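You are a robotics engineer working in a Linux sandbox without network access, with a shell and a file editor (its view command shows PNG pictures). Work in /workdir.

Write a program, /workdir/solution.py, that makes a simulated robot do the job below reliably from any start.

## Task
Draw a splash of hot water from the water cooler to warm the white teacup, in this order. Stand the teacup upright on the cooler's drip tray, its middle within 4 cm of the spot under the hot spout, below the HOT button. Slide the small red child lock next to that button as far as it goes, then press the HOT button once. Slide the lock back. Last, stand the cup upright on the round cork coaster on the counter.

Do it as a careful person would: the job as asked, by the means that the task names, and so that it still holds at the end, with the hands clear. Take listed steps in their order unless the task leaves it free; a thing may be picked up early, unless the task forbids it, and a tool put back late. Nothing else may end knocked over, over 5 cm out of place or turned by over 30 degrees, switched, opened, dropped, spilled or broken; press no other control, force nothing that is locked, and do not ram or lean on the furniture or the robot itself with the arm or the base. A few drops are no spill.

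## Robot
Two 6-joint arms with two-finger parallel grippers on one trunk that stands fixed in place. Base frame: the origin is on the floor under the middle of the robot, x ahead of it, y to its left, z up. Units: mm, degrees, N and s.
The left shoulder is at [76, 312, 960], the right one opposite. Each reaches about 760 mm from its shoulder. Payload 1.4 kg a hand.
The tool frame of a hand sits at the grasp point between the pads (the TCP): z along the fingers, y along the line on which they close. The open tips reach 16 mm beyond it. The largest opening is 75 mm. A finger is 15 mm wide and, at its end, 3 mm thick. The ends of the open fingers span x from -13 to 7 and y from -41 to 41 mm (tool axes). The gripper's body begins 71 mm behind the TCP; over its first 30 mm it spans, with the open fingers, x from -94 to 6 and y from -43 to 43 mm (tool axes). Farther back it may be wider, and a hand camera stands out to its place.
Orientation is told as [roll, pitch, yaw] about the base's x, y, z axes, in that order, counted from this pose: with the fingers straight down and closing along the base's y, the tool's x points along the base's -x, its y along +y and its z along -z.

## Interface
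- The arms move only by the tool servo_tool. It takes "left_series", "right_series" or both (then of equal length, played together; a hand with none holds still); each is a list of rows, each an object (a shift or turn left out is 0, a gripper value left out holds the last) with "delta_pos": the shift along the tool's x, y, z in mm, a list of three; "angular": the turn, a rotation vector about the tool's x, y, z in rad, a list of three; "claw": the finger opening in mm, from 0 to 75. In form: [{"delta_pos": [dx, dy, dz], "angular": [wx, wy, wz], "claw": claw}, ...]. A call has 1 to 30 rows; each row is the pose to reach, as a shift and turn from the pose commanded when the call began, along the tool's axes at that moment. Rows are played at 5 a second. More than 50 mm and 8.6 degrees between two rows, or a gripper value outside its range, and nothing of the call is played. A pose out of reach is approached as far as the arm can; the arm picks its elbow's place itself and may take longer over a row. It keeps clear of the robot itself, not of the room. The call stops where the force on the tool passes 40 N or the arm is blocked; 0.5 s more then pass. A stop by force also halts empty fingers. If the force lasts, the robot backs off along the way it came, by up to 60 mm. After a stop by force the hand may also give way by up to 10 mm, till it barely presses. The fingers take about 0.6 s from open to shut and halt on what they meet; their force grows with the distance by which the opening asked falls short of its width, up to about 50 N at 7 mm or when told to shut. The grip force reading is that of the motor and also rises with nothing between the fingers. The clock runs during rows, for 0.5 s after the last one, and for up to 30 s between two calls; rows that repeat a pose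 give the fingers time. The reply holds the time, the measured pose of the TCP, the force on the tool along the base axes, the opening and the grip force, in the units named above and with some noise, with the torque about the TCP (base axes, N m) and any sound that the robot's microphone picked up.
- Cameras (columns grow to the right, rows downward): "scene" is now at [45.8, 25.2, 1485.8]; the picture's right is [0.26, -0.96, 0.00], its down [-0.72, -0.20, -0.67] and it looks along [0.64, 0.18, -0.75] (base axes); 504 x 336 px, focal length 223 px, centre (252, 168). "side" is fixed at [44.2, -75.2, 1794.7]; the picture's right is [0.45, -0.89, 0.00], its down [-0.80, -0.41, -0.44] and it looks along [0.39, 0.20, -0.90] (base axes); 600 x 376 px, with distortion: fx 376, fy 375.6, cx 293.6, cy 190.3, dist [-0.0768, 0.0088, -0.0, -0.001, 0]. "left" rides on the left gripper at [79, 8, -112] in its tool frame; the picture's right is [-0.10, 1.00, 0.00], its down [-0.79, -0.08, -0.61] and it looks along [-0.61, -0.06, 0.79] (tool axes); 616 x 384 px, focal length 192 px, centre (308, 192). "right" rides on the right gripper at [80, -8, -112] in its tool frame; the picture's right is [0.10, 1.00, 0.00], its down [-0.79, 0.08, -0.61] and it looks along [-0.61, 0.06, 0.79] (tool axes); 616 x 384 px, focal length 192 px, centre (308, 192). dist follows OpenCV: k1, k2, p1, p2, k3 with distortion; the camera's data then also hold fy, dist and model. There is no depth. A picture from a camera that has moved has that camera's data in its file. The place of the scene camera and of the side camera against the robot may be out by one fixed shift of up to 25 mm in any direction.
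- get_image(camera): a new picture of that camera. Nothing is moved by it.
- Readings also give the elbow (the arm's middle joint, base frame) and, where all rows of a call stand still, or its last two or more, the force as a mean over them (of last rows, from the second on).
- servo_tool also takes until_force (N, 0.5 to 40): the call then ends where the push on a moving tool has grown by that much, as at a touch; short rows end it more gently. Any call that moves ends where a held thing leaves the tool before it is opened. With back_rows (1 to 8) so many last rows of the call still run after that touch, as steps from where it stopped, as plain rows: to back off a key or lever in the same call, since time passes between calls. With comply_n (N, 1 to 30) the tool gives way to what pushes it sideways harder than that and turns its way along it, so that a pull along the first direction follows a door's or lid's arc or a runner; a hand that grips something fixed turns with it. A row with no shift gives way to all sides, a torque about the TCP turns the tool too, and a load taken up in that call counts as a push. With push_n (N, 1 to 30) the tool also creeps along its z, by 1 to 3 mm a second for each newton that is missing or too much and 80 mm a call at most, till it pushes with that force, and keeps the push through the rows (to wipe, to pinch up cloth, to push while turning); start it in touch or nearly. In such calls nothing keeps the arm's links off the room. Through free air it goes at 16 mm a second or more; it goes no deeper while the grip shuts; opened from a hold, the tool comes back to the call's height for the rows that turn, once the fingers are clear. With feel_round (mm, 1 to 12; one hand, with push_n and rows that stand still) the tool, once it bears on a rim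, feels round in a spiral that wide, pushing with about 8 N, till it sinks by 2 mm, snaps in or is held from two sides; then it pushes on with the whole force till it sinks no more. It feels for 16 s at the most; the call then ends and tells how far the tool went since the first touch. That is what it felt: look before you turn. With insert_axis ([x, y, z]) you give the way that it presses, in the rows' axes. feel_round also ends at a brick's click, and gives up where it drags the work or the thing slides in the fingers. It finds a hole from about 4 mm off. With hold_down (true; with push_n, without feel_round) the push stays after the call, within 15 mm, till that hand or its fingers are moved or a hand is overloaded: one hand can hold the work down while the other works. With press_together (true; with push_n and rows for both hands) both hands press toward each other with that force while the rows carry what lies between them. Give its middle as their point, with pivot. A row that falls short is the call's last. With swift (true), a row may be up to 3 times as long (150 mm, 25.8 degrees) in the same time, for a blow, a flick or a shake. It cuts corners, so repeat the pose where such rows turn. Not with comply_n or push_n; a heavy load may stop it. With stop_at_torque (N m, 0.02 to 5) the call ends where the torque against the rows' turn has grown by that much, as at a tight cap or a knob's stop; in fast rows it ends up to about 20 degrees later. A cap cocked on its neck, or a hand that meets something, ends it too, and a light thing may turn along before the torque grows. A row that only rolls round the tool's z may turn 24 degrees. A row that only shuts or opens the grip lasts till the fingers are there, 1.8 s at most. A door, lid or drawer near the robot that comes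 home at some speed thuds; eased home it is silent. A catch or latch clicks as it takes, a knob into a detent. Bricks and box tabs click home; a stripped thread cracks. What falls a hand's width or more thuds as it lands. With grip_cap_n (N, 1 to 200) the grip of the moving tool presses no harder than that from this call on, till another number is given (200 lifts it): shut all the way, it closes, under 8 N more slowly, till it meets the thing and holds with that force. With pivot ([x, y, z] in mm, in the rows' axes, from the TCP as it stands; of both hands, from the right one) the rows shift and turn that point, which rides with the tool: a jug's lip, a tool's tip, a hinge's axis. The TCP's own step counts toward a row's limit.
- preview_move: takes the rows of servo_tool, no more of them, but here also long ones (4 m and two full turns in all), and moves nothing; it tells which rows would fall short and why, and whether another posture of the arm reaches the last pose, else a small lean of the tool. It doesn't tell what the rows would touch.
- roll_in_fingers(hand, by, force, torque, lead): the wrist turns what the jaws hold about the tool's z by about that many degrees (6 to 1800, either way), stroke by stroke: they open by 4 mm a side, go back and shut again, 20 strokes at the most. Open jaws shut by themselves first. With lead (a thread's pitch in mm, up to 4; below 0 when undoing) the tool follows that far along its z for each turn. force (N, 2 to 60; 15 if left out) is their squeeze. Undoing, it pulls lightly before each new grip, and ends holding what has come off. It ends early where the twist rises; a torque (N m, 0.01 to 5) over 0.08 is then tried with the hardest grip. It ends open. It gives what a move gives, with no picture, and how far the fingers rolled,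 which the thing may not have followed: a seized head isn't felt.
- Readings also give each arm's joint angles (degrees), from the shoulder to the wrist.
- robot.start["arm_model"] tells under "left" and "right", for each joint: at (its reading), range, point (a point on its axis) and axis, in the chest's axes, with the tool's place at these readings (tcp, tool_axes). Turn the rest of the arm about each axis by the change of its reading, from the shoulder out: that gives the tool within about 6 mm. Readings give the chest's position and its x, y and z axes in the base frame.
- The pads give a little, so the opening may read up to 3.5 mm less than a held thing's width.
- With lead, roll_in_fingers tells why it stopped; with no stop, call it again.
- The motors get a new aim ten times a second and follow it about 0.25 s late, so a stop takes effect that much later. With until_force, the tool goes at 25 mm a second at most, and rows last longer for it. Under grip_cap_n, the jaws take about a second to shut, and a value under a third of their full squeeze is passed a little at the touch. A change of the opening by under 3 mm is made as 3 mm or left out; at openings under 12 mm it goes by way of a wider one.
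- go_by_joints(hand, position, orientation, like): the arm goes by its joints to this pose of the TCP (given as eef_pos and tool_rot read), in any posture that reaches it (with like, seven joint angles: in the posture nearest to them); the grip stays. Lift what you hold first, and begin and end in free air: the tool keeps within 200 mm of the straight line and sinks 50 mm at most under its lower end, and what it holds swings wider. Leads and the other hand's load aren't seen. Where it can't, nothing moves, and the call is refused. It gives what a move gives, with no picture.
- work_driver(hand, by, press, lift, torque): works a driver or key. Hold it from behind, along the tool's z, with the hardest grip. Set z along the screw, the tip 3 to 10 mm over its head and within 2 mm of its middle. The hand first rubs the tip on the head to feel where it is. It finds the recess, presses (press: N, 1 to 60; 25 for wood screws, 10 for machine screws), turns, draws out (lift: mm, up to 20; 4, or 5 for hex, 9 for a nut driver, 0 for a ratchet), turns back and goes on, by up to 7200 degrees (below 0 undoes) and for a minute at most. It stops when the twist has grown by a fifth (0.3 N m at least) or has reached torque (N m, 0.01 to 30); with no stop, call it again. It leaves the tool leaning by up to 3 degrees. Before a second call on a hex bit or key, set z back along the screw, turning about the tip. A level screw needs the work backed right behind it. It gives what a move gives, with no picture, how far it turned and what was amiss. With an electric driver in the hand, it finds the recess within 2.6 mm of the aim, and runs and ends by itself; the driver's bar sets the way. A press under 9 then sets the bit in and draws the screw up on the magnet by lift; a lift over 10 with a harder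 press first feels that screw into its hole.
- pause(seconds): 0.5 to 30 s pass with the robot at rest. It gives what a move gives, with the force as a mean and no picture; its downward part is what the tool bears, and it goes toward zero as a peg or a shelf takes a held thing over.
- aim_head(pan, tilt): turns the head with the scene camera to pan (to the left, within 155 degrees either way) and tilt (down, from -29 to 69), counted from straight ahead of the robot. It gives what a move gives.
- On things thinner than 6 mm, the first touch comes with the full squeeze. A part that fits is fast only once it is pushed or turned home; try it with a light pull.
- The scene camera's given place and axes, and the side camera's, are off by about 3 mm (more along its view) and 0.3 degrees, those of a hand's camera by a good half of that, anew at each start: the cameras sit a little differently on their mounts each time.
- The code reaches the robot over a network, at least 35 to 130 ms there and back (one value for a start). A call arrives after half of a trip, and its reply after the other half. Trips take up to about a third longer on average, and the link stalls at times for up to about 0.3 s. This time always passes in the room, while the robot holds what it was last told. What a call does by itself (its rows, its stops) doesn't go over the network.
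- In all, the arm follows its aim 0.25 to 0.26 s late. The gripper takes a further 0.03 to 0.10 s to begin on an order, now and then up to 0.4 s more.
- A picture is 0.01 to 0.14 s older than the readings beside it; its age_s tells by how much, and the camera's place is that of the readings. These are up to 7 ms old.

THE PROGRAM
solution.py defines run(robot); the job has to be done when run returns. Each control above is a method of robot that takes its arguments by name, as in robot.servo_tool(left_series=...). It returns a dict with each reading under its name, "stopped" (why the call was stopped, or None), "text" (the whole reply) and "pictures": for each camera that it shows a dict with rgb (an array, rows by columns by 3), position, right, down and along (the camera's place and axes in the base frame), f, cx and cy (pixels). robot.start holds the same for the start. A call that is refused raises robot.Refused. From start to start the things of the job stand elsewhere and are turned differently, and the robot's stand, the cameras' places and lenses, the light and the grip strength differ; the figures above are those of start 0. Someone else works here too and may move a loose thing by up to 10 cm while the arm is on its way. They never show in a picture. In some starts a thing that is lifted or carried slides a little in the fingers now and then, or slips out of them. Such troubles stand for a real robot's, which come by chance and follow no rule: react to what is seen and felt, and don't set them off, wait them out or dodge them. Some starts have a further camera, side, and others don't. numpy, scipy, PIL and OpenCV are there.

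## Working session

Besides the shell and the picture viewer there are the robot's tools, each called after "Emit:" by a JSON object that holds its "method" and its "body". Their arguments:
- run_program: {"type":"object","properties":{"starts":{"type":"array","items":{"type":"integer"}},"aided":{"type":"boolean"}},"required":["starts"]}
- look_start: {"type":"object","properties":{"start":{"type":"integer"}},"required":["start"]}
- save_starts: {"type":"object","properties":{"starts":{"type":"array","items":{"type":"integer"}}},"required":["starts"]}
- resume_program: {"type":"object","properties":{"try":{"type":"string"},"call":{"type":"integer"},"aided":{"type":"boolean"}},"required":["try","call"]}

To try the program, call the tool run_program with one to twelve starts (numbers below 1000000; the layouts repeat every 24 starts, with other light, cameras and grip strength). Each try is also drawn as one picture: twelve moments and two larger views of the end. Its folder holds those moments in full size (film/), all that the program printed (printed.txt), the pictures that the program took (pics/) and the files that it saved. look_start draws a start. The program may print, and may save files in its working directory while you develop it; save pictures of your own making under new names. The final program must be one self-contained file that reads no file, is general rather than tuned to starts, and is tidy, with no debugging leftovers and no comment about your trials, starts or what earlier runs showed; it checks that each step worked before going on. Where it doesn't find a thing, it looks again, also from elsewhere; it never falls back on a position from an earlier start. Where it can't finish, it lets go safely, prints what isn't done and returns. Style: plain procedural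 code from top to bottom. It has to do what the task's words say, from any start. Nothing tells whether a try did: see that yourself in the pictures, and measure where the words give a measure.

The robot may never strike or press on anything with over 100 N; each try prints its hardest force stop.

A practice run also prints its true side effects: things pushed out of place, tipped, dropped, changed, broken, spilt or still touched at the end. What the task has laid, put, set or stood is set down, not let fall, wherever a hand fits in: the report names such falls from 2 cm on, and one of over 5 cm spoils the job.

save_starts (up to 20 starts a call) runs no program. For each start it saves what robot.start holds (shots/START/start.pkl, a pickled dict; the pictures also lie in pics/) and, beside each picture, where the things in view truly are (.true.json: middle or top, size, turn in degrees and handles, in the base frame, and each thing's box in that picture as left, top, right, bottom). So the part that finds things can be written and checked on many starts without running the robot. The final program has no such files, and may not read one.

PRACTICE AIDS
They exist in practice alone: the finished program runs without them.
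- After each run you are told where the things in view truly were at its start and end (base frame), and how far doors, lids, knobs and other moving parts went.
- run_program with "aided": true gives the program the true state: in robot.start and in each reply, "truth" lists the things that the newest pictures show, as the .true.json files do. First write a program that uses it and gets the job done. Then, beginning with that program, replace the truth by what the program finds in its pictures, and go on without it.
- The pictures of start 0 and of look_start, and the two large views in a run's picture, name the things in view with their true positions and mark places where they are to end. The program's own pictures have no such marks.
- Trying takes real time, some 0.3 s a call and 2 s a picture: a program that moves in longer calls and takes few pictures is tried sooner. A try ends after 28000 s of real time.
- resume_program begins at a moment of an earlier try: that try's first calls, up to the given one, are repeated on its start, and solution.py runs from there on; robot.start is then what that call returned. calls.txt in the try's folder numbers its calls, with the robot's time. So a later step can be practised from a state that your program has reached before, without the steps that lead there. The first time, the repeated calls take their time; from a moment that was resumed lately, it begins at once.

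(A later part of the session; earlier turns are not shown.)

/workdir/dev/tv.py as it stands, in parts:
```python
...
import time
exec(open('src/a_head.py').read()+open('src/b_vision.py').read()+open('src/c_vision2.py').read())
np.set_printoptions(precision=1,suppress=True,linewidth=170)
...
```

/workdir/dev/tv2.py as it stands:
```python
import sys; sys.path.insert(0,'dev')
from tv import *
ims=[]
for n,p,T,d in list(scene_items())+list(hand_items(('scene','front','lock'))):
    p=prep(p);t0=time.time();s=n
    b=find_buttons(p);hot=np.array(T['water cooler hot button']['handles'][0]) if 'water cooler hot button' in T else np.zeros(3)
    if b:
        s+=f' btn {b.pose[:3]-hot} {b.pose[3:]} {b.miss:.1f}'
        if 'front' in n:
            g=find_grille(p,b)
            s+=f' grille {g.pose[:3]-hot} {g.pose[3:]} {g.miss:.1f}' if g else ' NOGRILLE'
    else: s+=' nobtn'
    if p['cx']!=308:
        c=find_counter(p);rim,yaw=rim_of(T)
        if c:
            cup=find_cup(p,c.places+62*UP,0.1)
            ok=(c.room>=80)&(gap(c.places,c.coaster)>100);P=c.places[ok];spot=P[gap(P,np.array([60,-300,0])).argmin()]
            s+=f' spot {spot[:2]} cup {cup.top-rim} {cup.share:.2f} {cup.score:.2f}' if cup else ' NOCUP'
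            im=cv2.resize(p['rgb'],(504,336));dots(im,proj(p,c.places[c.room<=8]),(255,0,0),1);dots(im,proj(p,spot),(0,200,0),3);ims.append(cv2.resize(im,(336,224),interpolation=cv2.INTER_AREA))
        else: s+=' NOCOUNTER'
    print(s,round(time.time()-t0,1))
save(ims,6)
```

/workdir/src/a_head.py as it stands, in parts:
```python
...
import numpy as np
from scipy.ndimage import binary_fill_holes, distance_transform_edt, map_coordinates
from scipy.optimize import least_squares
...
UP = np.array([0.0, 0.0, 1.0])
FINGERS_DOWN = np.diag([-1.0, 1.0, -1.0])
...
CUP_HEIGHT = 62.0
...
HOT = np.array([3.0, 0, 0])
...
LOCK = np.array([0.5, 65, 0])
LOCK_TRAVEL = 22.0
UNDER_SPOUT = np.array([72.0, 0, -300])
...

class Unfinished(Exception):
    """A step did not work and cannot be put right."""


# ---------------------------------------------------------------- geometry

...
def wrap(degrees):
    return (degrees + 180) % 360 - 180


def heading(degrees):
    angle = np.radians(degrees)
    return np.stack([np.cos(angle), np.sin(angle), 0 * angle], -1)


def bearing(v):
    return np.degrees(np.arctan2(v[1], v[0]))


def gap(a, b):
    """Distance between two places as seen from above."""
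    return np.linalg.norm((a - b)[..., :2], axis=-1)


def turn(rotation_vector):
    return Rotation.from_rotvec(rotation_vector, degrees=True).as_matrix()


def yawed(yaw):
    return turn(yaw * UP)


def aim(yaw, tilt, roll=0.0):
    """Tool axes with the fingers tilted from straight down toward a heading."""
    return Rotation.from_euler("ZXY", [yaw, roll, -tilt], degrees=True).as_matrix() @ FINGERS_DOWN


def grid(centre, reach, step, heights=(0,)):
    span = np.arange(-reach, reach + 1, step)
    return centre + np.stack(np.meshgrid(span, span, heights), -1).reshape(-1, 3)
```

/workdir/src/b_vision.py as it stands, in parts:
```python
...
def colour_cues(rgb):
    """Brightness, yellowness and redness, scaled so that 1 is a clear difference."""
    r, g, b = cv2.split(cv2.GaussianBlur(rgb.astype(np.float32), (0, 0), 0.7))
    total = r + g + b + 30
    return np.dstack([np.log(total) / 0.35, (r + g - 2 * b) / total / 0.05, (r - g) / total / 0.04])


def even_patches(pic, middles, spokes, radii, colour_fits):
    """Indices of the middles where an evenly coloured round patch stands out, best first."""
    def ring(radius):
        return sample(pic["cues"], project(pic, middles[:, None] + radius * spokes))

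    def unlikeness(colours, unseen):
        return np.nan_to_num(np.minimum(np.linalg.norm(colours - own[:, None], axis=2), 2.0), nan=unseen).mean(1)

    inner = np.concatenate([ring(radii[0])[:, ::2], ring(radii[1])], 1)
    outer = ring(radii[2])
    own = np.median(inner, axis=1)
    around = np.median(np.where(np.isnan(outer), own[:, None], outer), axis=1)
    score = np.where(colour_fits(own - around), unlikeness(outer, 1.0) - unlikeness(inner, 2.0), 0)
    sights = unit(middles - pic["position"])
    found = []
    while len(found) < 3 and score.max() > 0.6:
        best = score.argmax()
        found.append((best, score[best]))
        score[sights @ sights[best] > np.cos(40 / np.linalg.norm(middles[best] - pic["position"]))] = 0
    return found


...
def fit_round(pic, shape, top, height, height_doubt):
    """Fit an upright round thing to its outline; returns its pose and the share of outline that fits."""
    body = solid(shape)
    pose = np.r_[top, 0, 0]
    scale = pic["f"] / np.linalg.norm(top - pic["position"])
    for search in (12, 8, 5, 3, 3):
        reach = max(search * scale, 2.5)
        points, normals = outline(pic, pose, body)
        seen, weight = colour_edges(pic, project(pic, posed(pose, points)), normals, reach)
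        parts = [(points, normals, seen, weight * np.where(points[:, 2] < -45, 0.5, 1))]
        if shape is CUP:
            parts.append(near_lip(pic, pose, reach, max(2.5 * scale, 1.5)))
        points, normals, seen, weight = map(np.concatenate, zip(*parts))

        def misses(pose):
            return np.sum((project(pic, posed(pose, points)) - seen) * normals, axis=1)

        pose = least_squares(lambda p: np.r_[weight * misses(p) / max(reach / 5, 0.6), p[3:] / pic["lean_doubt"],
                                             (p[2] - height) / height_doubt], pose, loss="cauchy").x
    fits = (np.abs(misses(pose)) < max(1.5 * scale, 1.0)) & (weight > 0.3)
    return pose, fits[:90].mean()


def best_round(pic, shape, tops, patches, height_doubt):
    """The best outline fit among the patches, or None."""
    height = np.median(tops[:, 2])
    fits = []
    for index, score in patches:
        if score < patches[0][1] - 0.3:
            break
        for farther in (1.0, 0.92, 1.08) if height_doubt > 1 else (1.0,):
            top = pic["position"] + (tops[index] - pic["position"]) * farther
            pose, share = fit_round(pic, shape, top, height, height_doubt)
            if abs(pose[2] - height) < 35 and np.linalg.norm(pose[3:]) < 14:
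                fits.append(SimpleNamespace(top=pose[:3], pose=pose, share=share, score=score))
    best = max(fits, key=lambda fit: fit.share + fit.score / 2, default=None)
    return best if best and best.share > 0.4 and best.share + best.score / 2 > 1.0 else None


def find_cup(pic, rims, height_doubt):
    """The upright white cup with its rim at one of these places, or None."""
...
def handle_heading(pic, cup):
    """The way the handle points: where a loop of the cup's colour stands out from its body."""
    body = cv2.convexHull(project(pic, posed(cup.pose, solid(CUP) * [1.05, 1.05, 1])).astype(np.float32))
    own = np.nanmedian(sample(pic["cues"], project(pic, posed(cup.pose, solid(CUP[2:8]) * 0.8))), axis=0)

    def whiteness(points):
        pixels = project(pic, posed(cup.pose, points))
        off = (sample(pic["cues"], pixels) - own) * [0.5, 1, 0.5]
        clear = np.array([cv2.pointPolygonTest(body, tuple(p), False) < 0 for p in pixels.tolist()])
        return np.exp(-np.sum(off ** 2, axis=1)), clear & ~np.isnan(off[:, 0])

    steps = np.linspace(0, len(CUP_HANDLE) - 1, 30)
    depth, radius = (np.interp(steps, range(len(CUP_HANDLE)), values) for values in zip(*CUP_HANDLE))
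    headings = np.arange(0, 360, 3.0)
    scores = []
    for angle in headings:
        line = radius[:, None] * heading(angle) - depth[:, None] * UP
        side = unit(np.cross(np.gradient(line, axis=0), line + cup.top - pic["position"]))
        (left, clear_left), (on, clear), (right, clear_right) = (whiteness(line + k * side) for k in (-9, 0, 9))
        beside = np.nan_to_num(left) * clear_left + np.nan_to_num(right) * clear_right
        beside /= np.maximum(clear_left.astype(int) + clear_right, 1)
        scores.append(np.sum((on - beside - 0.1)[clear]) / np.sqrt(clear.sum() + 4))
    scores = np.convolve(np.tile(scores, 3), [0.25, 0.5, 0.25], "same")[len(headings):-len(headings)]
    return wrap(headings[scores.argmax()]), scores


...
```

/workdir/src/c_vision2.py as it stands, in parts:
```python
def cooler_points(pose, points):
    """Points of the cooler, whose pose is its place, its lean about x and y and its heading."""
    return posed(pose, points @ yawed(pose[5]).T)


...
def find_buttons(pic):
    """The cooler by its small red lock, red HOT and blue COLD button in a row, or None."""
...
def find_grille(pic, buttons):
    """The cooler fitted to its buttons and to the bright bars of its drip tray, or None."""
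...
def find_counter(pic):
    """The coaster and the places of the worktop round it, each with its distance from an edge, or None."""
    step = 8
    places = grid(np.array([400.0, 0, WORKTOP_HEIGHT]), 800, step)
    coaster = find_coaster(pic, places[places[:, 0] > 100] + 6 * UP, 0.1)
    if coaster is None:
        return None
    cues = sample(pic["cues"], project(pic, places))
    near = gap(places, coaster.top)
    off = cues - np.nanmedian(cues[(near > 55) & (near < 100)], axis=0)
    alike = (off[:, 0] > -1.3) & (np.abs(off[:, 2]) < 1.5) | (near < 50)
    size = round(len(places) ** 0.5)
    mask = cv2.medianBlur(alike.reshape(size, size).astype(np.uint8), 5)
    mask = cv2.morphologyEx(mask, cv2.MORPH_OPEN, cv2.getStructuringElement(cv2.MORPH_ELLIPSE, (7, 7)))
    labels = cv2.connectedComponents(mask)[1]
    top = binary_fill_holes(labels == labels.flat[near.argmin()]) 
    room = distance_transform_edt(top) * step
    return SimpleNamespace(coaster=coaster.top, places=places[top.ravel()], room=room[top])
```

View /workdir/view/m.png

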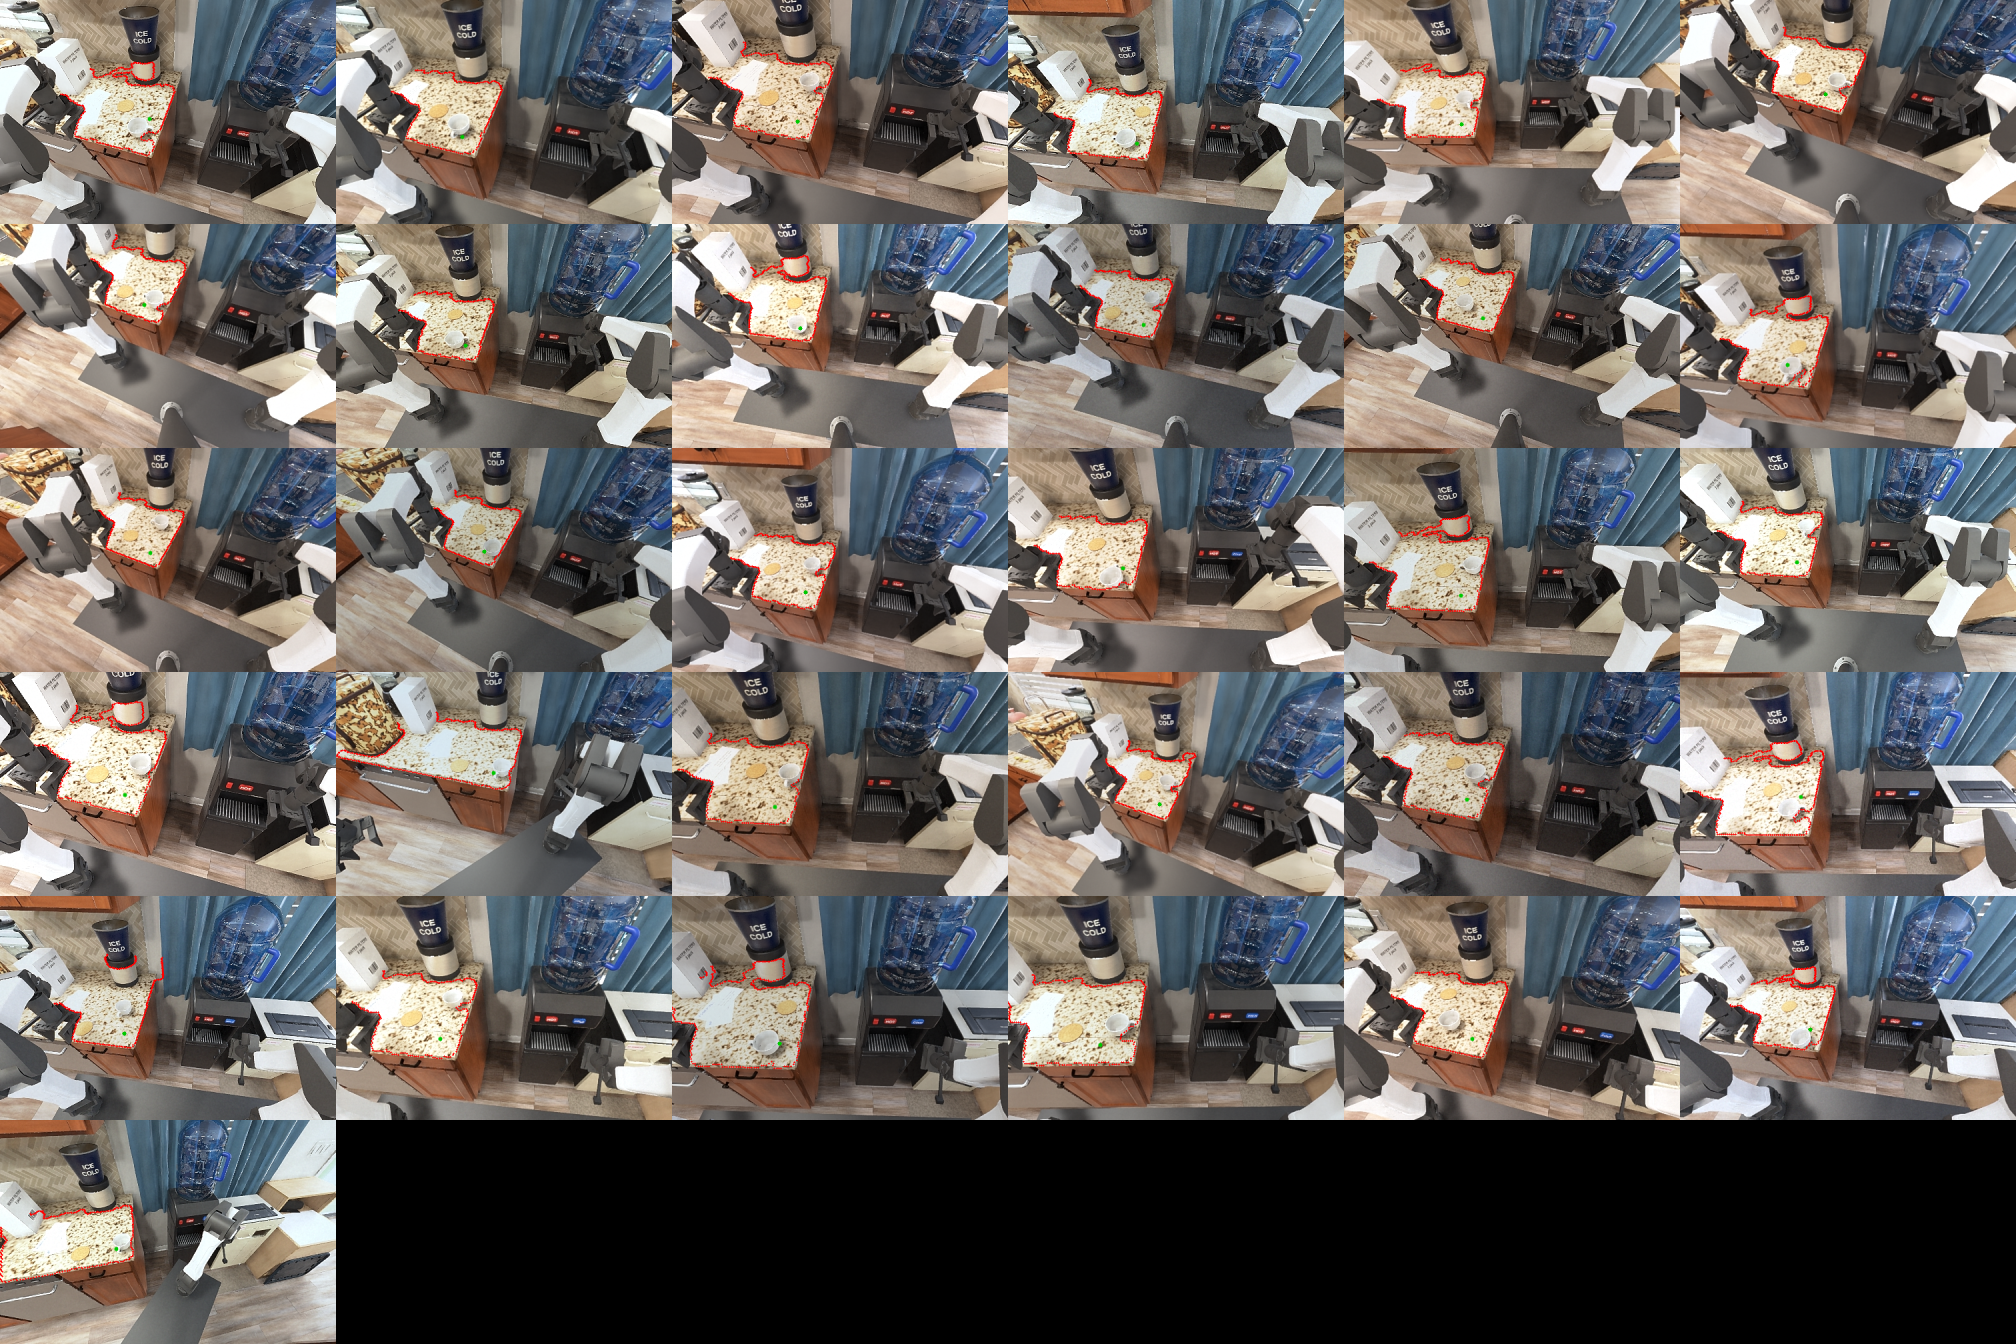

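```bash
cd /workdir; python - <<'E'
import re
s=open('src/b_vision.py').read()
s=s.replace('''        pose = least_squares(lambda p: np.r_[weight * misses(p) / max(reach / 5, 0.6), p[3:] / pic["lean_doubt"],
                                             (p[2] - height) / height_doubt], pose, loss="cauchy").x
''','''        pose = least_squares(lambda p: np.r_[weight * misses(p) / max(reach / 5, 0.6), p[3:] / pic["lean_doubt"]],
                             pose, loss="cauchy", bounds=(middle - slack, middle + slack)).x
''')
s=s.replace('''    pose = np.r_[top, 0, 0]
''','''    middle = np.r_[top[:2], height, 0, 0]
    slack = np.r_[200, 200, height_doubt, [8 * pic["lean_doubt"]] * 2]
    pose = np.clip(np.r_[top, 0, 0], middle - 0.9 * slack, middle + 0.9 * slack)
''')
s=s.replace('''        if score < patches[0][1] - 0.3:
            break
''','')
s=s.replace('''            if abs(pose[2] - height) < 35 and np.linalg.norm(pose[3:]) < 14:
''','''            if np.linalg.norm(pose[3:]) < 14:
''')
s=s.replace("best.share > 0.4 and","best.share > 0.3 and")
s=s.replace("while len(found) < 3 and score.max() > 0.6:","while len(found) < 4 and score.max() > 0.7:")
s=s.replace("return wrap(headings[scores.argmax()]), scores","return wrap(headings[scores.argmax()]), scores")
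open('src/b_vision.py','w').write(s)
s=open('src/c_vision2.py').read()
s=s.replace('''    top = binary_fill_holes(labels == labels.flat[near.argmin()]) 
''','''    top = labels == labels.flat[near.argmin()]
    top = distance_transform_edt(distance_transform_edt(~top) * step <= 120) * step > 120
''')
open('src/c_vision2.py','w').write(s)
s=open('src/a_head.py').read()
s=s.replace("binary_fill_holes, ","")
s=s.replace('''

class Unfinished(Exception):
    """A step did not work and cannot be put right."""
''','''
# The arms: ranges of the six working joints, and how the fingers take things.
JOINT_RANGES = np.array([[-148, 173], [-88, 118], [25, 175], [-88, 88], [2, 178], [-118, 118]])
FINGERTIP = 16.0
HANDLE_TILT = 52.0
PANEL_TILT = 72.0
TRIES = 4


class Mishap(Exception):
    """A step did not work, but may on another try."""


class Unfinished(Exception):
    """A step did not work and cannot be put right."""
''')
open('src/a_head.py','w').write(s)
E
cat > src/d_motion.py <<'E'
# ---------------------------------------------------------------- arms

def shoulder(bot, hand):
    return np.array(bot.now["chest position"]) + [60, 300 if hand == "left" else -300, 0]


def nearer_hand(bot, place):
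    return min(("left", "right"), key=lambda hand: gap(shoulder(bot, hand), place))


def outward(bot, hand, place):
    return bearing(place - shoulder(bot, hand))


def leeway(bot, hand, place, axes):
    """Degrees that the tightest joint has left with the tool in this pose; below 0 it is out of reach."""
    wrist = place + axes @ [-43.6, 0, -166.5] - shoulder(bot, hand)
    ahead = heading(bearing(wrist))
    aside = np.cross(UP, ahead)
    x, _, z = axes.T
    pitch = np.arctan2(z @ ahead, z[2]) % (2 * np.pi)
    link = np.sin(pitch) * ahead + np.cos(pitch) * UP
    forearm_end = wrist - 74 * link
    out, up = forearm_end @ ahead - 20, forearm_end[2]
    bend = np.arccos(np.clip((out ** 2 + up ** 2 - 264 ** 2 - 252.3 ** 2) / (2 * 264 * 252.3), -1, 1))
    lift = np.arctan2(out, up) - np.arctan2(252.3 * np.sin(bend), 264 + 252.3 * np.cos(bend))
    elbow = bend + np.radians(13.76)
    swivel = np.cross(aside, link)
    mirror = 1 if hand == "right" else -1
    joints = np.degrees([mirror * np.arctan2(ahead[1], ahead[0]), lift, elbow, pitch - lift - elbow,
                         np.pi / 2 - mirror * np.arcsin(z @ aside), np.arctan2(x @ np.cross(z, swivel), x @ swivel)])
    return min((joints - JOINT_RANGES[:, 0]).min(), (JOINT_RANGES[:, 1] - joints).min())


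def tool(bot, hand):
    """The measured place and axes of a hand."""
    axes = Rotation.from_euler("xyz", bot.now[hand + "_tool_rot"], degrees=True).as_matrix() @ FINGERS_DOWN
    return np.array(bot.now[hand + "_eef_pos"], float), axes


def play(bot, hand, rows, **options):
    """Play rows, and complain if they are stopped or the cup leaves the fingers."""
    reply = bot.robot.servo_tool(**{hand + "_series": rows}, **options)
    bot.now.update(reply)
    bot.clicked |= "click" in str(reply.get("heard"))
    if bot.held and bot.held.hand == hand and reply[hand + "_opening"] < bot.held.least_opening:
        bot.held = None
        raise Mishap("the cup slipped out of the fingers")
    if reply["stopped"]:
        raise Mishap(f"the {hand} arm was stopped ({reply['stopped']})")


def nudge(bot, hand, shift):
    """Shift the command without turning the tool."""
    local = tool(bot, hand)[1].T @ shift
    count = int(np.linalg.norm(local) // 15) + 1
    play(bot, hand, [{"delta_pos": (local * k / count).tolist()} for k in range(1, count + 1)])


def move(bot, hand, place, axes, step=30.0, within=None):
    """Go straight to a pose, turning about the cup if one is held; if asked, correct until within so many mm."""
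    pivot = bot.held.offset if bot.held and bot.held.hand == hand else np.zeros(3)
    for correction in range(5 if within else 1):
        here, facing = tool(bot, hand)
        spin = Rotation.from_matrix(facing.T @ axes).as_rotvec(degrees=True)
        if correction and np.linalg.norm(place - here) < within and np.linalg.norm(spin) < 2:
            break
        shift = facing.T @ (place + axes @ pivot - here) - pivot
        count = int(min(30, 1 + max(np.linalg.norm(shift) / step, np.linalg.norm(spin) / 6)))
        shares = np.arange(1, count + 1) / count * (0.8 if correction else 1)
        play(bot, hand, [{"delta_pos": (pivot + share * shift - turn(share * spin) @ pivot).tolist(),
                          "angular": np.radians(share * spin).tolist()} for share in shares])
    if np.linalg.norm(tool(bot, hand)[0] - place) > (12 if within else 45):
        raise Mishap(f"the {hand} hand did not get to where it was sent")


def grip(bot, hand, opening):
    """Set the fingers and return the opening that they come to."""
    play(bot, hand, [{"claw": opening}] * 4)
    return bot.now[hand + "_opening"]


def feel(bot, hand, way, limit, lag_at_touch=8.0, least=0.0):
    """Creep along a way until the hand stops following, then take the push off; returns how far it went."""
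    start = tool(bot, hand)[0]
    went = [0.0]
    while went[-1] < limit:
        nudge(bot, hand, 3 * way)
        went.append((tool(bot, hand)[0] - start) @ way)
        lag = 3 * (len(went) - 1) - went[-1]
        stalled = len(went) > 3 and went[-1] - went[-3] < 2.2
        push = -np.dot(bot.now[hand + "_contact_force"], way)
        if stalled and lag > lag_at_touch and went[-1] >= least or push > 33 or lag > 75:
            nudge(bot, hand, -max(lag - 4, 0) * way)
            break
    return went[-1]


def park(bot, hand, swing=55):
    """Draw a hand up and back to its own side, out of the head's view."""
    here, axes = tool(bot, hand)
    base = shoulder(bot, hand)
    yaw = swing if hand == "left" else -swing
    goal = base + 270 * heading(yaw) + 90 * UP
    if gap(here, goal) > 60:
        now = outward(bot, hand, here)
        move(bot, hand, base + np.clip(gap(here, base), 270, 330) * heading(now) + 90 * UP, aim(now, 35))
        if abs(now - yaw) > 60:
            move(bot, hand, base + 290 * heading((now + yaw) / 2) + 90 * UP, aim((now + yaw) / 2, 35))
    move(bot, hand, goal, aim(yaw, 35), within=10)


def swing_toward(bot, hand, place):
    """Swing a raised hand round its shoulder until it faces a place."""
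    base = shoulder(bot, hand)
    now, yaw = outward(bot, hand, tool(bot, hand)[0]), outward(bot, hand, place)
    if abs(yaw - now) > 40:
        for between in np.linspace(now, yaw, int(abs(yaw - now) // 60) + 2)[1:]:
            move(bot, hand, base + 290 * heading(between) + 100 * UP, aim(between, 35))


E
cat > src/e_task.py <<'E'
# ---------------------------------------------------------------- looking

def picture(bot, camera):
    pic = dict(bot.robot.get_image(camera=camera)["pictures"][camera])
    for key in ("position", "right", "down", "along"):
        pic[key] = np.array(pic[key], float)
    pic["cues"] = colour_cues(pic["rgb"])
    pic["lean_doubt"] = 0.05 if camera == "scene" else 2.0
    return pic


def levelled(bot, hand, pose, place):
    """Where a hand has to go for a place in its picture, given how upright things seem to lean there."""
    here = tool(bot, hand)[0]
    return here + turn([pose[3], pose[4], 0]).T @ (place - here)


def search_room(bot, finder, what, cameras=("scene",)):
    """Look round, with the head turned and the arms swung in several ways, until the finder finds something."""
    for swing, (pan, tilt) in product((55, 10, 85), ((5, 52), (-35, 52), (40, 55), (-65, 50), (0, 38))):
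        if (pan, tilt) == (5, 52):
            for hand in ("left", "right"):
                park(bot, hand, swing)
        bot.now.update(bot.robot.aim_head(pan=pan, tilt=tilt))
        bot.now.update(bot.robot.pause(seconds=0.5))
        for camera in cameras if (pan, tilt) == (5, 52) else ("scene",):
            found = finder(picture(bot, camera))
            if found is not None:
                return found
    raise Unfinished(f"{what} cannot be seen")


def survey_counter(bot, with_cup):
    """Find the worktop, the coaster and, if asked, the cup on the worktop."""
    def finder(pic):
        counter = find_counter(pic)
        if counter is None or not with_cup:
            return counter
        in_reach = np.minimum(*(gap(counter.places, shoulder(bot, hand)) for hand in ("left", "right"))) < 720
        counter.cup = find_cup(pic, counter.places[in_reach] + CUP_HEIGHT * UP, 0.1)
        return counter if counter.cup else None

    return search_room(bot, finder, "the upright cup or the coaster" if with_cup else "the coaster")


def close_look(bot, hand, finder, guess, viewpoint, what):
    """Measure a round thing with a hand's camera, following it if it is not where it was expected."""
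    for sidestep in (0, 0, 20, -20):
        place, axes = viewpoint(guess)
        if leeway(bot, hand, place, axes) < 0:
            break
        move(bot, hand, place + sidestep * axes[:, 1] + abs(sidestep) / 2 * UP, axes, within=6)
        pic = picture(bot, hand)
        found = finder(pic, grid(guess, 140, 7, (-15, 0, 15)), 35)
        if found is not None:
            found.pic = pic
            found.place = levelled(bot, hand, found.pose, found.top)
            if np.linalg.norm(found.place - guess) < 22:
                return found
            guess = found.place
    raise Mishap(f"the {hand} hand did not see {what}")


def inspect_cup(bot, hand, rim):
    """The cup's rim and the way its handle points, seen from as steeply above as the arm allows."""
    def viewpoint(rim):
        for tilt in range(5, 60, 5):
            axes = aim(outward(bot, hand, rim), tilt)
            place = rim - 20 * UP - axes @ [38, 0, 90]
            if leeway(bot, hand, place, axes) > 6:
                break
        return place, axes

    swing_toward(bot, hand, rim)
    cup = close_look(bot, hand, find_cup, rim, viewpoint, "the cup")
    return cup.place, handle_heading(cup.pic, cup)[0]


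def measure_cooler(bot):
    """Find the cooler, and measure it with the camera of the hand that will work it."""
    rough = search_room(bot, find_buttons, "the cooler's buttons", ("scene", "right", "left")).pose
    hand = bot.server = nearer_hand(bot, rough[:3])
    swing_toward(bot, hand, rough[:3])
    for offset in ([-130, -35, 85], [-150, -20, 95], [-120, -70, 70], [-160, -40, 60]):
        move(bot, hand, rough[:3] + yawed(rough[5]) @ offset, aim(rough[5], 35), within=6)
        pic = picture(bot, hand)
        buttons = find_buttons(pic)
        fit = buttons and find_grille(pic, buttons)
        if fit:
            bot.hot, bot.facing = levelled(bot, hand, fit.pose, fit.pose[:3]), fit.pose[5]
            return
    raise Unfinished("the cooler's buttons and drip tray cannot be made out")


def at_cooler(bot, offset):
    return bot.hot + yawed(bot.facing) @ offset


# ---------------------------------------------------------------- handling the cup

def handle_pose(rim, yaw, offset=(-60, 0, -24)):
    return rim + yawed(yaw) @ offset, aim(yaw, HANDLE_TILT)


def rim_pose(rim, yaw, tilt, side, height=-8):
    return rim + yawed(yaw) @ [2, 40 * side, height], aim(yaw, tilt, -7 * side)


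def handle_leeway(bot, hand, rim, yaw):
    """The joints' leeway for looking at the cup and taking its handle along a heading."""
    if abs(wrap(yaw - outward(bot, hand, rim))) > 50:
        return -1.0
    return min(leeway(bot, hand, *handle_pose(rim, yaw, offset)) for offset in ((-60, 0, -24), (-80, 0, 55)))


def close_on_cup(bot, hand, rim, widths):
    """Shut the fingers, check that they hold a part of the cup that wide, and note where it came from."""
    if not widths[0] < grip(bot, hand, 0) < widths[1]:
        raise Mishap("the fingers missed the cup")
    here, axes = tool(bot, hand)
    bot.held = SimpleNamespace(hand=hand, offset=axes.T @ (rim - here), least_opening=widths[0] / 2, home=(here, axes))


def take_handle(bot, hand, rim, yaw, look_from):
    """Take the cup by its handle, approaching along a heading, and lift it a little."""
    grip(bot, hand, 75)
    rim = close_look(bot, hand, find_cup, rim, lambda rim: handle_pose(rim, yaw, look_from), "the cup").place
    place, axes = handle_pose(rim, yaw)
    if leeway(bot, hand, place, axes) < 0:
        raise Mishap("the cup's handle is out of reach")
    grip(bot, hand, 55)
    move(bot, hand, *handle_pose(rim, yaw, (-72, 0, -18)), step=15)
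    move(bot, hand, place, axes, step=8, within=2.5)
    close_on_cup(bot, hand, rim, (7, 24))
    move(bot, hand, place + 22 * UP, axes, step=8)


def set_down(bot, hand, place, axes):
    """Lower the cup from just above this pose of the hand until it stands, and let go."""
    move(bot, hand, place + 26 * UP, axes, step=15, within=3)
    nudge(bot, hand, -9 * UP)
    room = tool(bot, hand)[0][2] - place[2]
    if feel(bot, hand, -UP, room + 30, least=room - 20) >= room + 30:
        raise Mishap("the cup met nothing to stand on")
    opening = 55 if bot.held.least_opening > 2 else 40
    bot.held = None
    grip(bot, hand, opening)


def transfer_spot(bot, counter):
    """The rim's place for a cup on free worktop, as near to the hand that works the cooler as is safe."""
    free = counter.places[(counter.room >= 80) & (gap(counter.places, counter.coaster) > 105)]
    free = free[gap(free, shoulder(bot, bot.server)) > 400]
    if not len(free):
        raise Unfinished("there is no free place on the counter")
    return free[gap(free, shoulder(bot, bot.server)).argmin()] + CUP_HEIGHT * UP


def plan_turn(bot, hand, rim, handle, spot, wanted):
    """Tilt, side of the rim and the two headings that bring the handle nearest to the wanted way."""
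    def headings(place, tilt, side):
        return [(off, outward(bot, hand, place) + off) for off in range(-90, 91, 6)
                if all(leeway(bot, hand, *rim_pose(place, outward(bot, hand, place) + off, tilt, side, height)) > 6
                       for height in (-8, 55))]

    plans = []
    for tilt, side in product((26, 36, 46), (1, -1)):
        for (off, take), (off_after, put) in product(headings(rim, tilt, side), headings(spot, tilt, side)):
            if abs(wrap(handle - take - 90 * side)) > 75 and abs(put - take) < 170:
                cost = 4 * abs(wrap(handle + put - take - wanted)) + tilt + (off ** 2 + off_after ** 2) / 80
                plans.append((cost, tilt, side, take, put))
    if not plans:
        raise Unfinished("the cup is out of reach")
    return min(plans)[1:]


def turn_cup(bot, hand, rim, handle, spot, wanted):
    """Carry the empty cup by its rim to the spot, turning its handle toward the wanted way."""
    tilt, side, take, put = plan_turn(bot, hand, rim, handle, spot, wanted)
    grip(bot, hand, 42)
    seen = close_look(bot, hand, find_cup, rim, lambda rim: rim_pose(rim, take, tilt, side, 55), "the cup").place
    if gap(seen, rim) > 25:
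        raise Mishap("the cup has been moved")
    place, axes = rim_pose(seen, take, tilt, side)
    move(bot, hand, place + 30 * UP, axes, step=15, within=4)
    move(bot, hand, place, axes, step=10, within=3)
    close_on_cup(bot, hand, seen, (2, 12))
    move(bot, hand, place + 35 * UP, axes, step=10)
    spot = np.r_[spot[:2], seen[2]]
    move(bot, hand, *rim_pose(spot, put, tilt, side, 27), step=20)
    set_down(bot, hand, *rim_pose(spot, put, tilt, side))
    move(bot, hand, *rim_pose(spot, put, tilt, side, 60), step=15)
    return spot


def fetch_from_counter(bot):
    """End with the cup's handle in the hand that works the cooler, the cup lifted off the counter."""
    counter = survey_counter(bot, with_cup=True)
    hand = nearer_hand(bot, counter.cup.top)
    rim, handle = inspect_cup(bot, hand, counter.cup.top)
    for _ in range(TRIES):
        if handle_leeway(bot, bot.server, rim, handle + 180) > 4:
            break
        spot = transfer_spot(bot, counter)
        rim = turn_cup(bot, hand, rim, handle, spot, outward(bot, bot.server, spot) + 172)
        rim, handle = inspect_cup(bot, hand, rim)
    else:
        raise Mishap("the cup's handle could not be turned toward the hand")
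    if hand != bot.server:
        park(bot, hand)
        swing_toward(bot, bot.server, rim)
    take_handle(bot, bot.server, rim, handle + 180, (-80, 0, 55))


def tray_route(bot):
    """Poses of the hand that lead from above the worktop's level down to before the drip tray."""
    return [(at_cooler(bot, offset), aim(bot.facing, HANDLE_TILT))
            for offset in ([-165, 10, 100], [-135, 0, -125], [-100, 0, -225])]


def cup_to_tray(bot):
    hand = bot.server
    fetch_from_counter(bot)
    here, axes = tool(bot, hand)
    move(bot, hand, here + 25 * UP, axes, step=12)
    for pose in tray_route(bot):
        move(bot, hand, *pose, step=22)
    rim = at_cooler(bot, UNDER_SPOUT + [-4, 0, CUP_HEIGHT])
    set_down(bot, hand, *handle_pose(rim, bot.facing))
    move(bot, hand, *handle_pose(rim, bot.facing, (-90, 0, -5)), step=12)
    grip(bot, hand, 75)
    cup = close_look(bot, hand, find_cup, rim, lambda rim: handle_pose(rim, bot.facing, (-105, 0, 25)), "the cup")
    print("on tray", cup.place - rim)
    bot.rim = cup.place
    move(bot, hand, *tray_route(bot)[1])


# ---------------------------------------------------------------- working the cooler

def look_at_panel(bot):
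    """The places of HOT and of the lock for the hand, and how far the lock is slid up."""
    hand = bot.server
    for offset in ([-55, 55, 42], [-75, 40, 55], [-70, 65, 60], [-90, 20, 50]):
        move(bot, hand, at_cooler(bot, offset), aim(bot.facing, PANEL_TILT), within=6)
        fit = find_buttons(picture(bot, hand))
        if fit and np.linalg.norm(fit.pose[:3] - bot.hot) < 45:
            hot, lock = cooler_points(fit.pose, np.array([[0, 0, 0], LOCK + fit.slide * UP]))
            return hot, lock, fit.slide
    raise Unfinished("the cooler's buttons cannot be made out")


def slide_lock(bot, goal):
    """Pinch the lock and slide it to its upper or lower stop, until it is seen to be there."""
    hand, axes, inward = bot.server, aim(bot.facing, PANEL_TILT), heading(bot.facing)
    way = UP if goal else -UP
    for attempt in range(TRIES + 1):
        _, lock, slide = look_at_panel(bot)
        print("slide", slide)
        if abs(slide - goal) < 3:
            return
        if attempt == TRIES:
            raise Unfinished("the child lock does not slide")
        grip(bot, hand, 38)
        place = lock - FINGERTIP * axes[:, 2]
        move(bot, hand, place - 18 * inward, axes, step=15, within=2.5)
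        move(bot, hand, place - 4 * inward, axes, step=5, within=2.5)
        feel(bot, hand, inward, 16, lag_at_touch=5)
        if 14 < grip(bot, hand, 0) < 25:
            feel(bot, hand, way, 32, lag_at_touch=18 + 12 * attempt, least=abs(slide - goal) - 3)
        grip(bot, hand, 38)
        nudge(bot, hand, -35 * inward)


def press_hot(bot):
    """Press HOT with the shut fingertips until it clicks, and come off it at once."""
    hand, axes, inward = bot.server, aim(bot.facing, PANEL_TILT), heading(bot.facing)
    for _ in range(2):
        hot = look_at_panel(bot)[0]
        grip(bot, hand, 0)
        place = hot - FINGERTIP * axes[:, 2]
        move(bot, hand, place - 25 * inward, axes, step=15, within=3)
        move(bot, hand, place - 10 * inward, axes, step=5, within=2.5)
        bot.clicked, sent = False, 0
        while not bot.clicked and sent < 60 and -np.dot(bot.now[hand + "_contact_force"], inward) < 33:
            nudge(bot, hand, 3 * inward)
            sent += 3
        nudge(bot, hand, 2 * inward)
        nudge(bot, hand, -(sent + 25) * inward)
        if bot.clicked:
            grip(bot, hand, 38)
            return
    raise Unfinished("the HOT button did not click")


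# ---------------------------------------------------------------- the job

def put_on_coaster(bot, hand, coaster, yaw):
    """With the cup's handle in the hand, stand the cup on the coaster and check that it is there."""
    def viewpoint(top):
        return handle_pose(top + (CUP_HEIGHT + 45) * UP, yaw)

    top = close_look(bot, hand, find_coaster, coaster, viewpoint, "the coaster").place
    rim = top + CUP_HEIGHT * UP
    set_down(bot, hand, *handle_pose(rim, yaw))
    move(bot, hand, *handle_pose(rim, yaw, (-80, 0, 10)), step=12)
    grip(bot, hand, 75)
    cup = close_look(bot, hand, find_cup, rim, lambda rim: handle_pose(rim, yaw, (-80, 0, 55)), "the cup")
    print("on coaster", cup.place - rim)


def best_heading(bot, hands, rim):
    return max(range(-120, 121, 4), key=lambda yaw: min(
        min(handle_leeway(bot, hand, rim, yaw), 15) - abs(yaw - outward(bot, hand, rim)) / 5 for hand in hands))


def cup_to_coaster(bot):
    hand = bot.server
    move(bot, hand, *tray_route(bot)[0])
    counter = survey_counter(bot, with_cup=False)
    swing_toward(bot, hand, bot.hot)
    for pose in tray_route(bot)[:2]:
        move(bot, hand, *pose)
    take_handle(bot, hand, bot.rim, bot.facing, (-105, 0, 25))
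    for pose in tray_route(bot)[::-1]:
        move(bot, hand, *pose, step=22)
    rim = counter.coaster + CUP_HEIGHT * UP
    if handle_leeway(bot, hand, rim, best_heading(bot, [hand], rim)) < 8:
        spot = transfer_spot(bot, counter)
        yaw = best_heading(bot, ["left", "right"], spot)
        move(bot, hand, *handle_pose(spot + 50 * UP, yaw), step=22)
        set_down(bot, hand, *handle_pose(spot, yaw))
        move(bot, hand, *handle_pose(spot, yaw, (-90, 0, 20)), step=12)
        park(bot, hand)
        hand = nearer_hand(bot, rim)
        swing_toward(bot, hand, spot)
        take_handle(bot, hand, spot, yaw, (-80, 0, 55))
        here, axes = tool(bot, hand)
        move(bot, hand, here + 25 * UP, axes, step=12)
    put_on_coaster(bot, hand, counter.coaster, best_heading(bot, [hand], rim))
    park(bot, hand)


def run(robot):
    bot = SimpleNamespace(robot=robot, now=dict(robot.start), held=None, clicked=False)
    measure_cooler(bot)
    cup_to_tray(bot)
    slide_lock(bot, LOCK_TRAVEL)
    press_hot(bot)
    slide_lock(bot, 0)
    cup_to_coaster(bot)
E
cat > dev/wrap.py <<'E'


# ---- development logging
import pickle, inspect, traceback
_run = run
class Spy:
    def __init__(s, r):
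        s.r = r; s.start = r.start; s.Refused = r.Refused; s.log = []; s.last = dict(r.start); s.calls = []
    def __getattr__(s, name):
        f = getattr(s.r, name)
        def g(**kw):
            rep = f(**kw); s.last.update({k: v for k, v in rep.items() if k != 'pictures'})
            tag = '/'.join(fr.function for fr in inspect.stack(0)[1:7][::-1] if fr.function not in ('run', '_run', 'g', 'play', 'picture', '<module>'))
            if name == 'get_image':
                s.log.append(dict(tag=tag, cam=kw['camera'], rep=rep, call=len(s.calls) + 1, last={k: v for k, v in s.last.items() if k not in ('pictures', 'text')}))
            s.calls.append(dict(name=name, tag=tag, kw=kw, rep={k: v for k, v in rep.items() if k != 'pictures'}))
            return rep
        return g
def run(robot):
    np.set_printoptions(precision=1, suppress=True)
    spy = Spy(robot)
    try:
        _run(spy)
    except Exception:
        print(traceback.format_exc()[-700:])
    finally:
        pickle.dump(spy.log, open('log.pkl', 'wb')); pickle.dump(spy.calls, open('calls.pkl', 'wb'))
E
cat > dev/mk.sh <<'E'
cd /workdir; cat src/a_head.py src/b_vision.py src/c_vision2.py src/d_motion.py src/e_task.py > solution.py
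if [ "$1" != final ]; then cat dev/wrap.py >> solution.py; fi
python -m pyflakes solution.py 2>/dev/null; python -c "import ast;ast.parse(open('solution.py').read())"; wc -l solution.py
E
sh dev/mk.sh; python dev/tv2.py | grep -c NO; python - <<'E'
exec(open('/workdir/solution.py').read())
bot=SimpleNamespace(now={'chest position':[0,0,960]},server='right')
for hot,f in (([513,-180,900],0),([513,-230,900],0),([235,-702,900],-45)):
    bot.hot=np.array(hot,float);bot.facing=f
    print([round(leeway(bot,'right',*p)) for p in tray_route(bot)], round(leeway(bot,'right',at_cooler(bot,[-130,-35,85]),aim(f,35))), round(leeway(bot,'right',at_cooler(bot,[-55,55,42]),aim(f,72))),
      [round(leeway(bot,'right',*handle_pose(at_cooler(bot,UNDER_SPOUT+[-4,0,62]),f,o))) for o in ((-60,0,-24),(-105,0,25))])
print(leeway(bot,'left',shoulder(bot,'left')+270*heading(55)+90*UP,aim(55,35)))
for s in ([350,260,972],[385,295,972]):
    s=np.array(s,float);y=best_heading(bot,['left','right'],s);print(y,[handle_leeway(bot,h,s,y) for h in('left','right')],[round(handle_leeway(bot,'right',s,y)) for y in range(10,110,10)])
E
```

```text
865 solution.py
0
[45, 20, 22] 49 37 [37, 35]
[41, 14, 15] 49 31 [33, 30]
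[44, 18, 23] 42 21 [34, 33]
31.59800856605588
28 [np.float64(24.203377350143114), np.float64(21.739390962274108)] [-1, -11, 26, 40, 47, 50, 49, 44, 34, 15]
40 [np.float64(26.655381368280196), np.float64(14.112204402326718)] [-1, -11, -11, 14, 26, 29, 27, 18, -11, -11]
```

Emit:
{"method": "run_program", "body": {"starts": [48,49], "aided": true}}

```text
start 48: the program ran to its end; ended at 46 s after 33 calls; force stops 0; side effects: none; picture: runs/012_start48/film.png
truly, at the start (base frame, mm): teacup middle [387.0, 227.0, 941.0], turned -80.0 degrees; tray under the hot spout top [585.0, -230.0, 600.0], turned -90.0 degrees; water cooler child lock middle [512.0, -165.0, 900.0], slid to -0.0 (shut 0.0, open 22.0); water cooler hot button middle [516.0, -230.0, 900.0], slid to -0.0 (shut 0.0, open 3.0); cork coaster middle [527.0, 378.0, 913.0], turned 36.0 degrees; water bill envelope middle [465.0, 550.0, 911.0], turned 20.0 degrees; power bill envelope middle [495.0, 570.0, 914.0], turned -10.0 degrees; dishwasher start button middle [316.0, 681.0, 815.0], slid to -0.0 (shut 0.0, open 3.0); dishwasher cancel button middle [316.0, 751.0, 815.0], slid to -0.0 (shut 0.0, open 3.0); end cabinet drawer middle [518.0, 379.0, 776.0], slid to 0.0 (shut 0.0, open 420.0); empty five-gallon jug middle [690.0, -300.0, 1242.0], turned 0.0 degrees
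truly, at the end (base frame, mm): teacup middle [387.0, 227.0, 941.0], turned -80.0 degrees; tray under the hot spout top [585.0, -230.0, 600.0], turned -90.0 degrees; water cooler child lock middle [512.0, -165.0, 900.0], slid to -0.0 (shut 0.0, open 22.0); water cooler hot button middle [516.0, -230.0, 900.0], slid to -0.0 (shut 0.0, open 3.0); cork coaster middle [527.0, 378.0, 913.0], turned 36.0 degrees; water bill envelope middle [465.0, 550.0, 911.0], turned 20.0 degrees; dishwasher start button middle [316.0, 681.0, 815.0], slid to -0.0 (shut 0.0, open 3.0); power bill envelope middle [495.0, 570.0, 914.0], turned -10.0 degrees; dishwasher cancel button middle [316.0, 751.0, 815.0], slid to -0.0 (shut 0.0, open 3.0); end cabinet drawer middle [518.0, 379.0, 776.0], slid to 0.0 (shut 0.0, open 420.0)
truly, parts that move: water cooler child lock slides from 0 (shut) to 22 (open) mm: -0 at the start, -0 to -0 on the way, -0 at the end; water cooler hot button slides from 0 (shut) to 3 (open) mm: -0 at the start, -0 to -0 on the way, -0 at the end; dishwasher start button slides from 0 (shut) to 3 (open) mm: -0 at the start, -0 to -0 on the way, -0 at the end; dishwasher cancel button slides from 0 (shut) to 3 (open) mm: -0 at the start, -0 to -0 on the way, -0 at the end; end cabinet drawer slides from 0 (shut) to 420 (open) mm: 0 at the start, 0 to 0 on the way, 0 at the end; water cooler cold button slides from 0 (shut) to 3 (open) mm: -0 at the start, -0 to -0 on the way, -0 at the end
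 "solution.py", line 711, in cup_to_tray
    fetch_from_counter(bot)
    ~~~~~~~~~~~~~~~~~~^^^^^
  File "solution.py", line 700, in fetch_from_counter
    take_handle(bot, bot.server, rim, handle + 180, (-80, 0, 55))
    ~~~~~~~~~~~^^^^^^^^^^^^^^^^^^^^^^^^^^^^^^^^^^^^^^^^^^^^^^^^^^
  File "solution.py", line 615, in take_handle
    rim = close_look(bot, hand, find_cup, rim, lambda rim: handle_pose(rim, yaw, look_from), "the cup").place
          ~~~~~~~~~~^^^^^^^^^^^^^^^^^^^^^^^^^^^^^^^^^^^^^^^^^^^^^^^^^^^^^^^^^^^^^^^^^^^^^^^^^^^^^^^^^^^
  File "solution.py", line 549, in close_look
    raise Mishap(f"the {hand} hand did not see {what}")
<run_path>.Mishap: the right hand did not see the cup

start 49: the program ran to its end; ended at 165 s after 119 calls; force stops 0; side effects: none; picture: runs/012_start49/film.png
truly, at the start (base frame, mm): teacup middle [379.0, 300.0, 941.0], turned 178.0 degrees; tray under the hot spout top [585.0, -180.0, 600.0], turned -90.0 degrees; water cooler child lock middle [512.0, -115.0, 900.0], slid to -0.0 (shut 0.0, open 22.0); water cooler hot button middle [516.0, -180.0, 900.0], slid to -0.0 (shut 0.0, open 3.0); cork coaster middle [469.0, 456.0, 913.0], turned 37.0 degrees; water cooler cold button middle [516.0, -300.0, 900.0], slid to -0.0 (shut 0.0, open 3.0); dishwasher start button middle [316.0, 731.0, 815.0], slid to -0.0 (shut 0.0, open 3.0); water bill envelope middle [510.0, 666.0, 911.0], turned 20.0 degrees; end cabinet drawer middle [518.0, 429.0, 776.0], slid to 0.0 (shut 0.0, open 420.0); power bill envelope middle [540.0, 686.0, 914.0], turned -10.0 degrees; dishwasher cancel button middle [316.0, 801.0, 815.0], slid to -0.0 (shut 0.0, open 3.0); empty five-gallon jug middle [690.0, -250.0,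 1242.0], turned 0.0 degrees
truly, at the end (base frame, mm): teacup middle [360.0, 268.0, 941.0], turned -7.0 degrees; tray under the hot spout top [585.0, -180.0, 600.0], turned -90.0 degrees; water cooler child lock middle [512.0, -115.0, 900.0], slid to -0.0 (shut 0.0, open 22.0); water cooler hot button middle [516.0, -180.0, 900.0], slid to -0.0 (shut 0.0, open 3.0); cork coaster middle [469.0, 456.0, 913.0], turned 37.0 degrees; end cabinet drawer middle [518.0, 429.0, 776.0], slid to 0.0 (shut 0.0, open 420.0); water cooler cold button middle [516.0, -300.0, 900.0], slid to -0.0 (shut 0.0, open 3.0); water bill envelope middle [510.0, 666.0, 911.0], turned 20.0 degrees
truly, parts that move: water cooler child lock slides from 0 (shut) to 22 (open) mm: -0 at the start, -0 to -0 on the way, -0 at the end; water cooler hot button slides from 0 (shut) to 3 (open) mm: -0 at the start, -0 to -0 on the way, -0 at the end; water cooler cold button slides from 0 (shut) to 3 (open) mm: -0 at the start, -0 to -0 on the way, -0 at the end; dishwasher start button slides from 0 (shut) to 3 (open) mm: -0 at the start, -0 to -0 on the way, -0 at the end; end cabinet drawer slides from 0 (shut) to 420 (open) mm: 0 at the start, 0 to 0 on the way, 0 at the end; dishwasher cancel button slides from 0 (shut) to 3 (open) mm: -0 at the start, -0 to -0 on the way, -0 at the end
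Traceback (most recent call last):
  File "solution.py", line 861, in run
    _run(spy)
    ~~~~^^^^^
  File "solution.py", line 834, in run
    cup_to_tray(bot)
    ~~~~~~~~~~~^^^^^
  File "solution.py", line 711, in cup_to_tray
    fetch_from_counter(bot)
    ~~~~~~~~~~~~~~~~~~^^^^^
  File "solution.py", line 696, in fetch_from_counter
    raise Mishap("the cup's handle could not be turned toward the hand")
<run_path>.Mishap: the cup's handle could not be turned toward the hand
```

```bash
cd /workdir; ls src runs; cat > dev/mont.py <<'E'
import sys,pickle,numpy as np,cv2
run=sys.argv[1]; idx=[int(a) for a in sys.argv[2].split(',')] if len(sys.argv)>2 and sys.argv[2]!='all' else None
cols=int(sys.argv[3]) if len(sys.argv)>3 else 3
sc=float(sys.argv[4]) if len(sys.argv)>4 else 1
ims=[]
for r in run.split(','):
  log=pickle.load(open(f'{r}/log.pkl','rb'))
  for i,e in enumerate(log):
    if idx and i not in idx: continue
    im=e['rep']['pictures'][e['cam']]['rgb']
    if e['cam'] in('left','right'): im=im[::-1,::-1]
    im=cv2.resize(im,(int(616*sc),int(384*sc)),interpolation=cv2.INTER_AREA).copy()
    t=[x for x in e['tag'].split('/') if x!='close_look'][-1]
    cv2.putText(im,f"{i} {e['cam'][0]} {t}",(5,20),0,0.6,(255,255,0),2); ims.append(im)
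while len(ims)%cols: ims.append(ims[0]*0)
cv2.imwrite('view/m.png',np.vstack([np.hstack(ims[i:i+cols]) for i in range(0,len(ims),cols)])[:,:,::-1])
E
python dev/mont.py runs/012_start48,runs/012_start49 all 4 0.7
```

```text
runs:
002_start1
004_start20
005_start1
006_start1
007_start24
007_start26
007_start27
007_start28
007_start30
007_start35
007_start40
007_start44
008_start1
009_start1
010_start1
011_start1
012_start48
012_start49

src:
a_head.py
b_vision.py
c_vision2.py
d_motion.py
e_task.py
```

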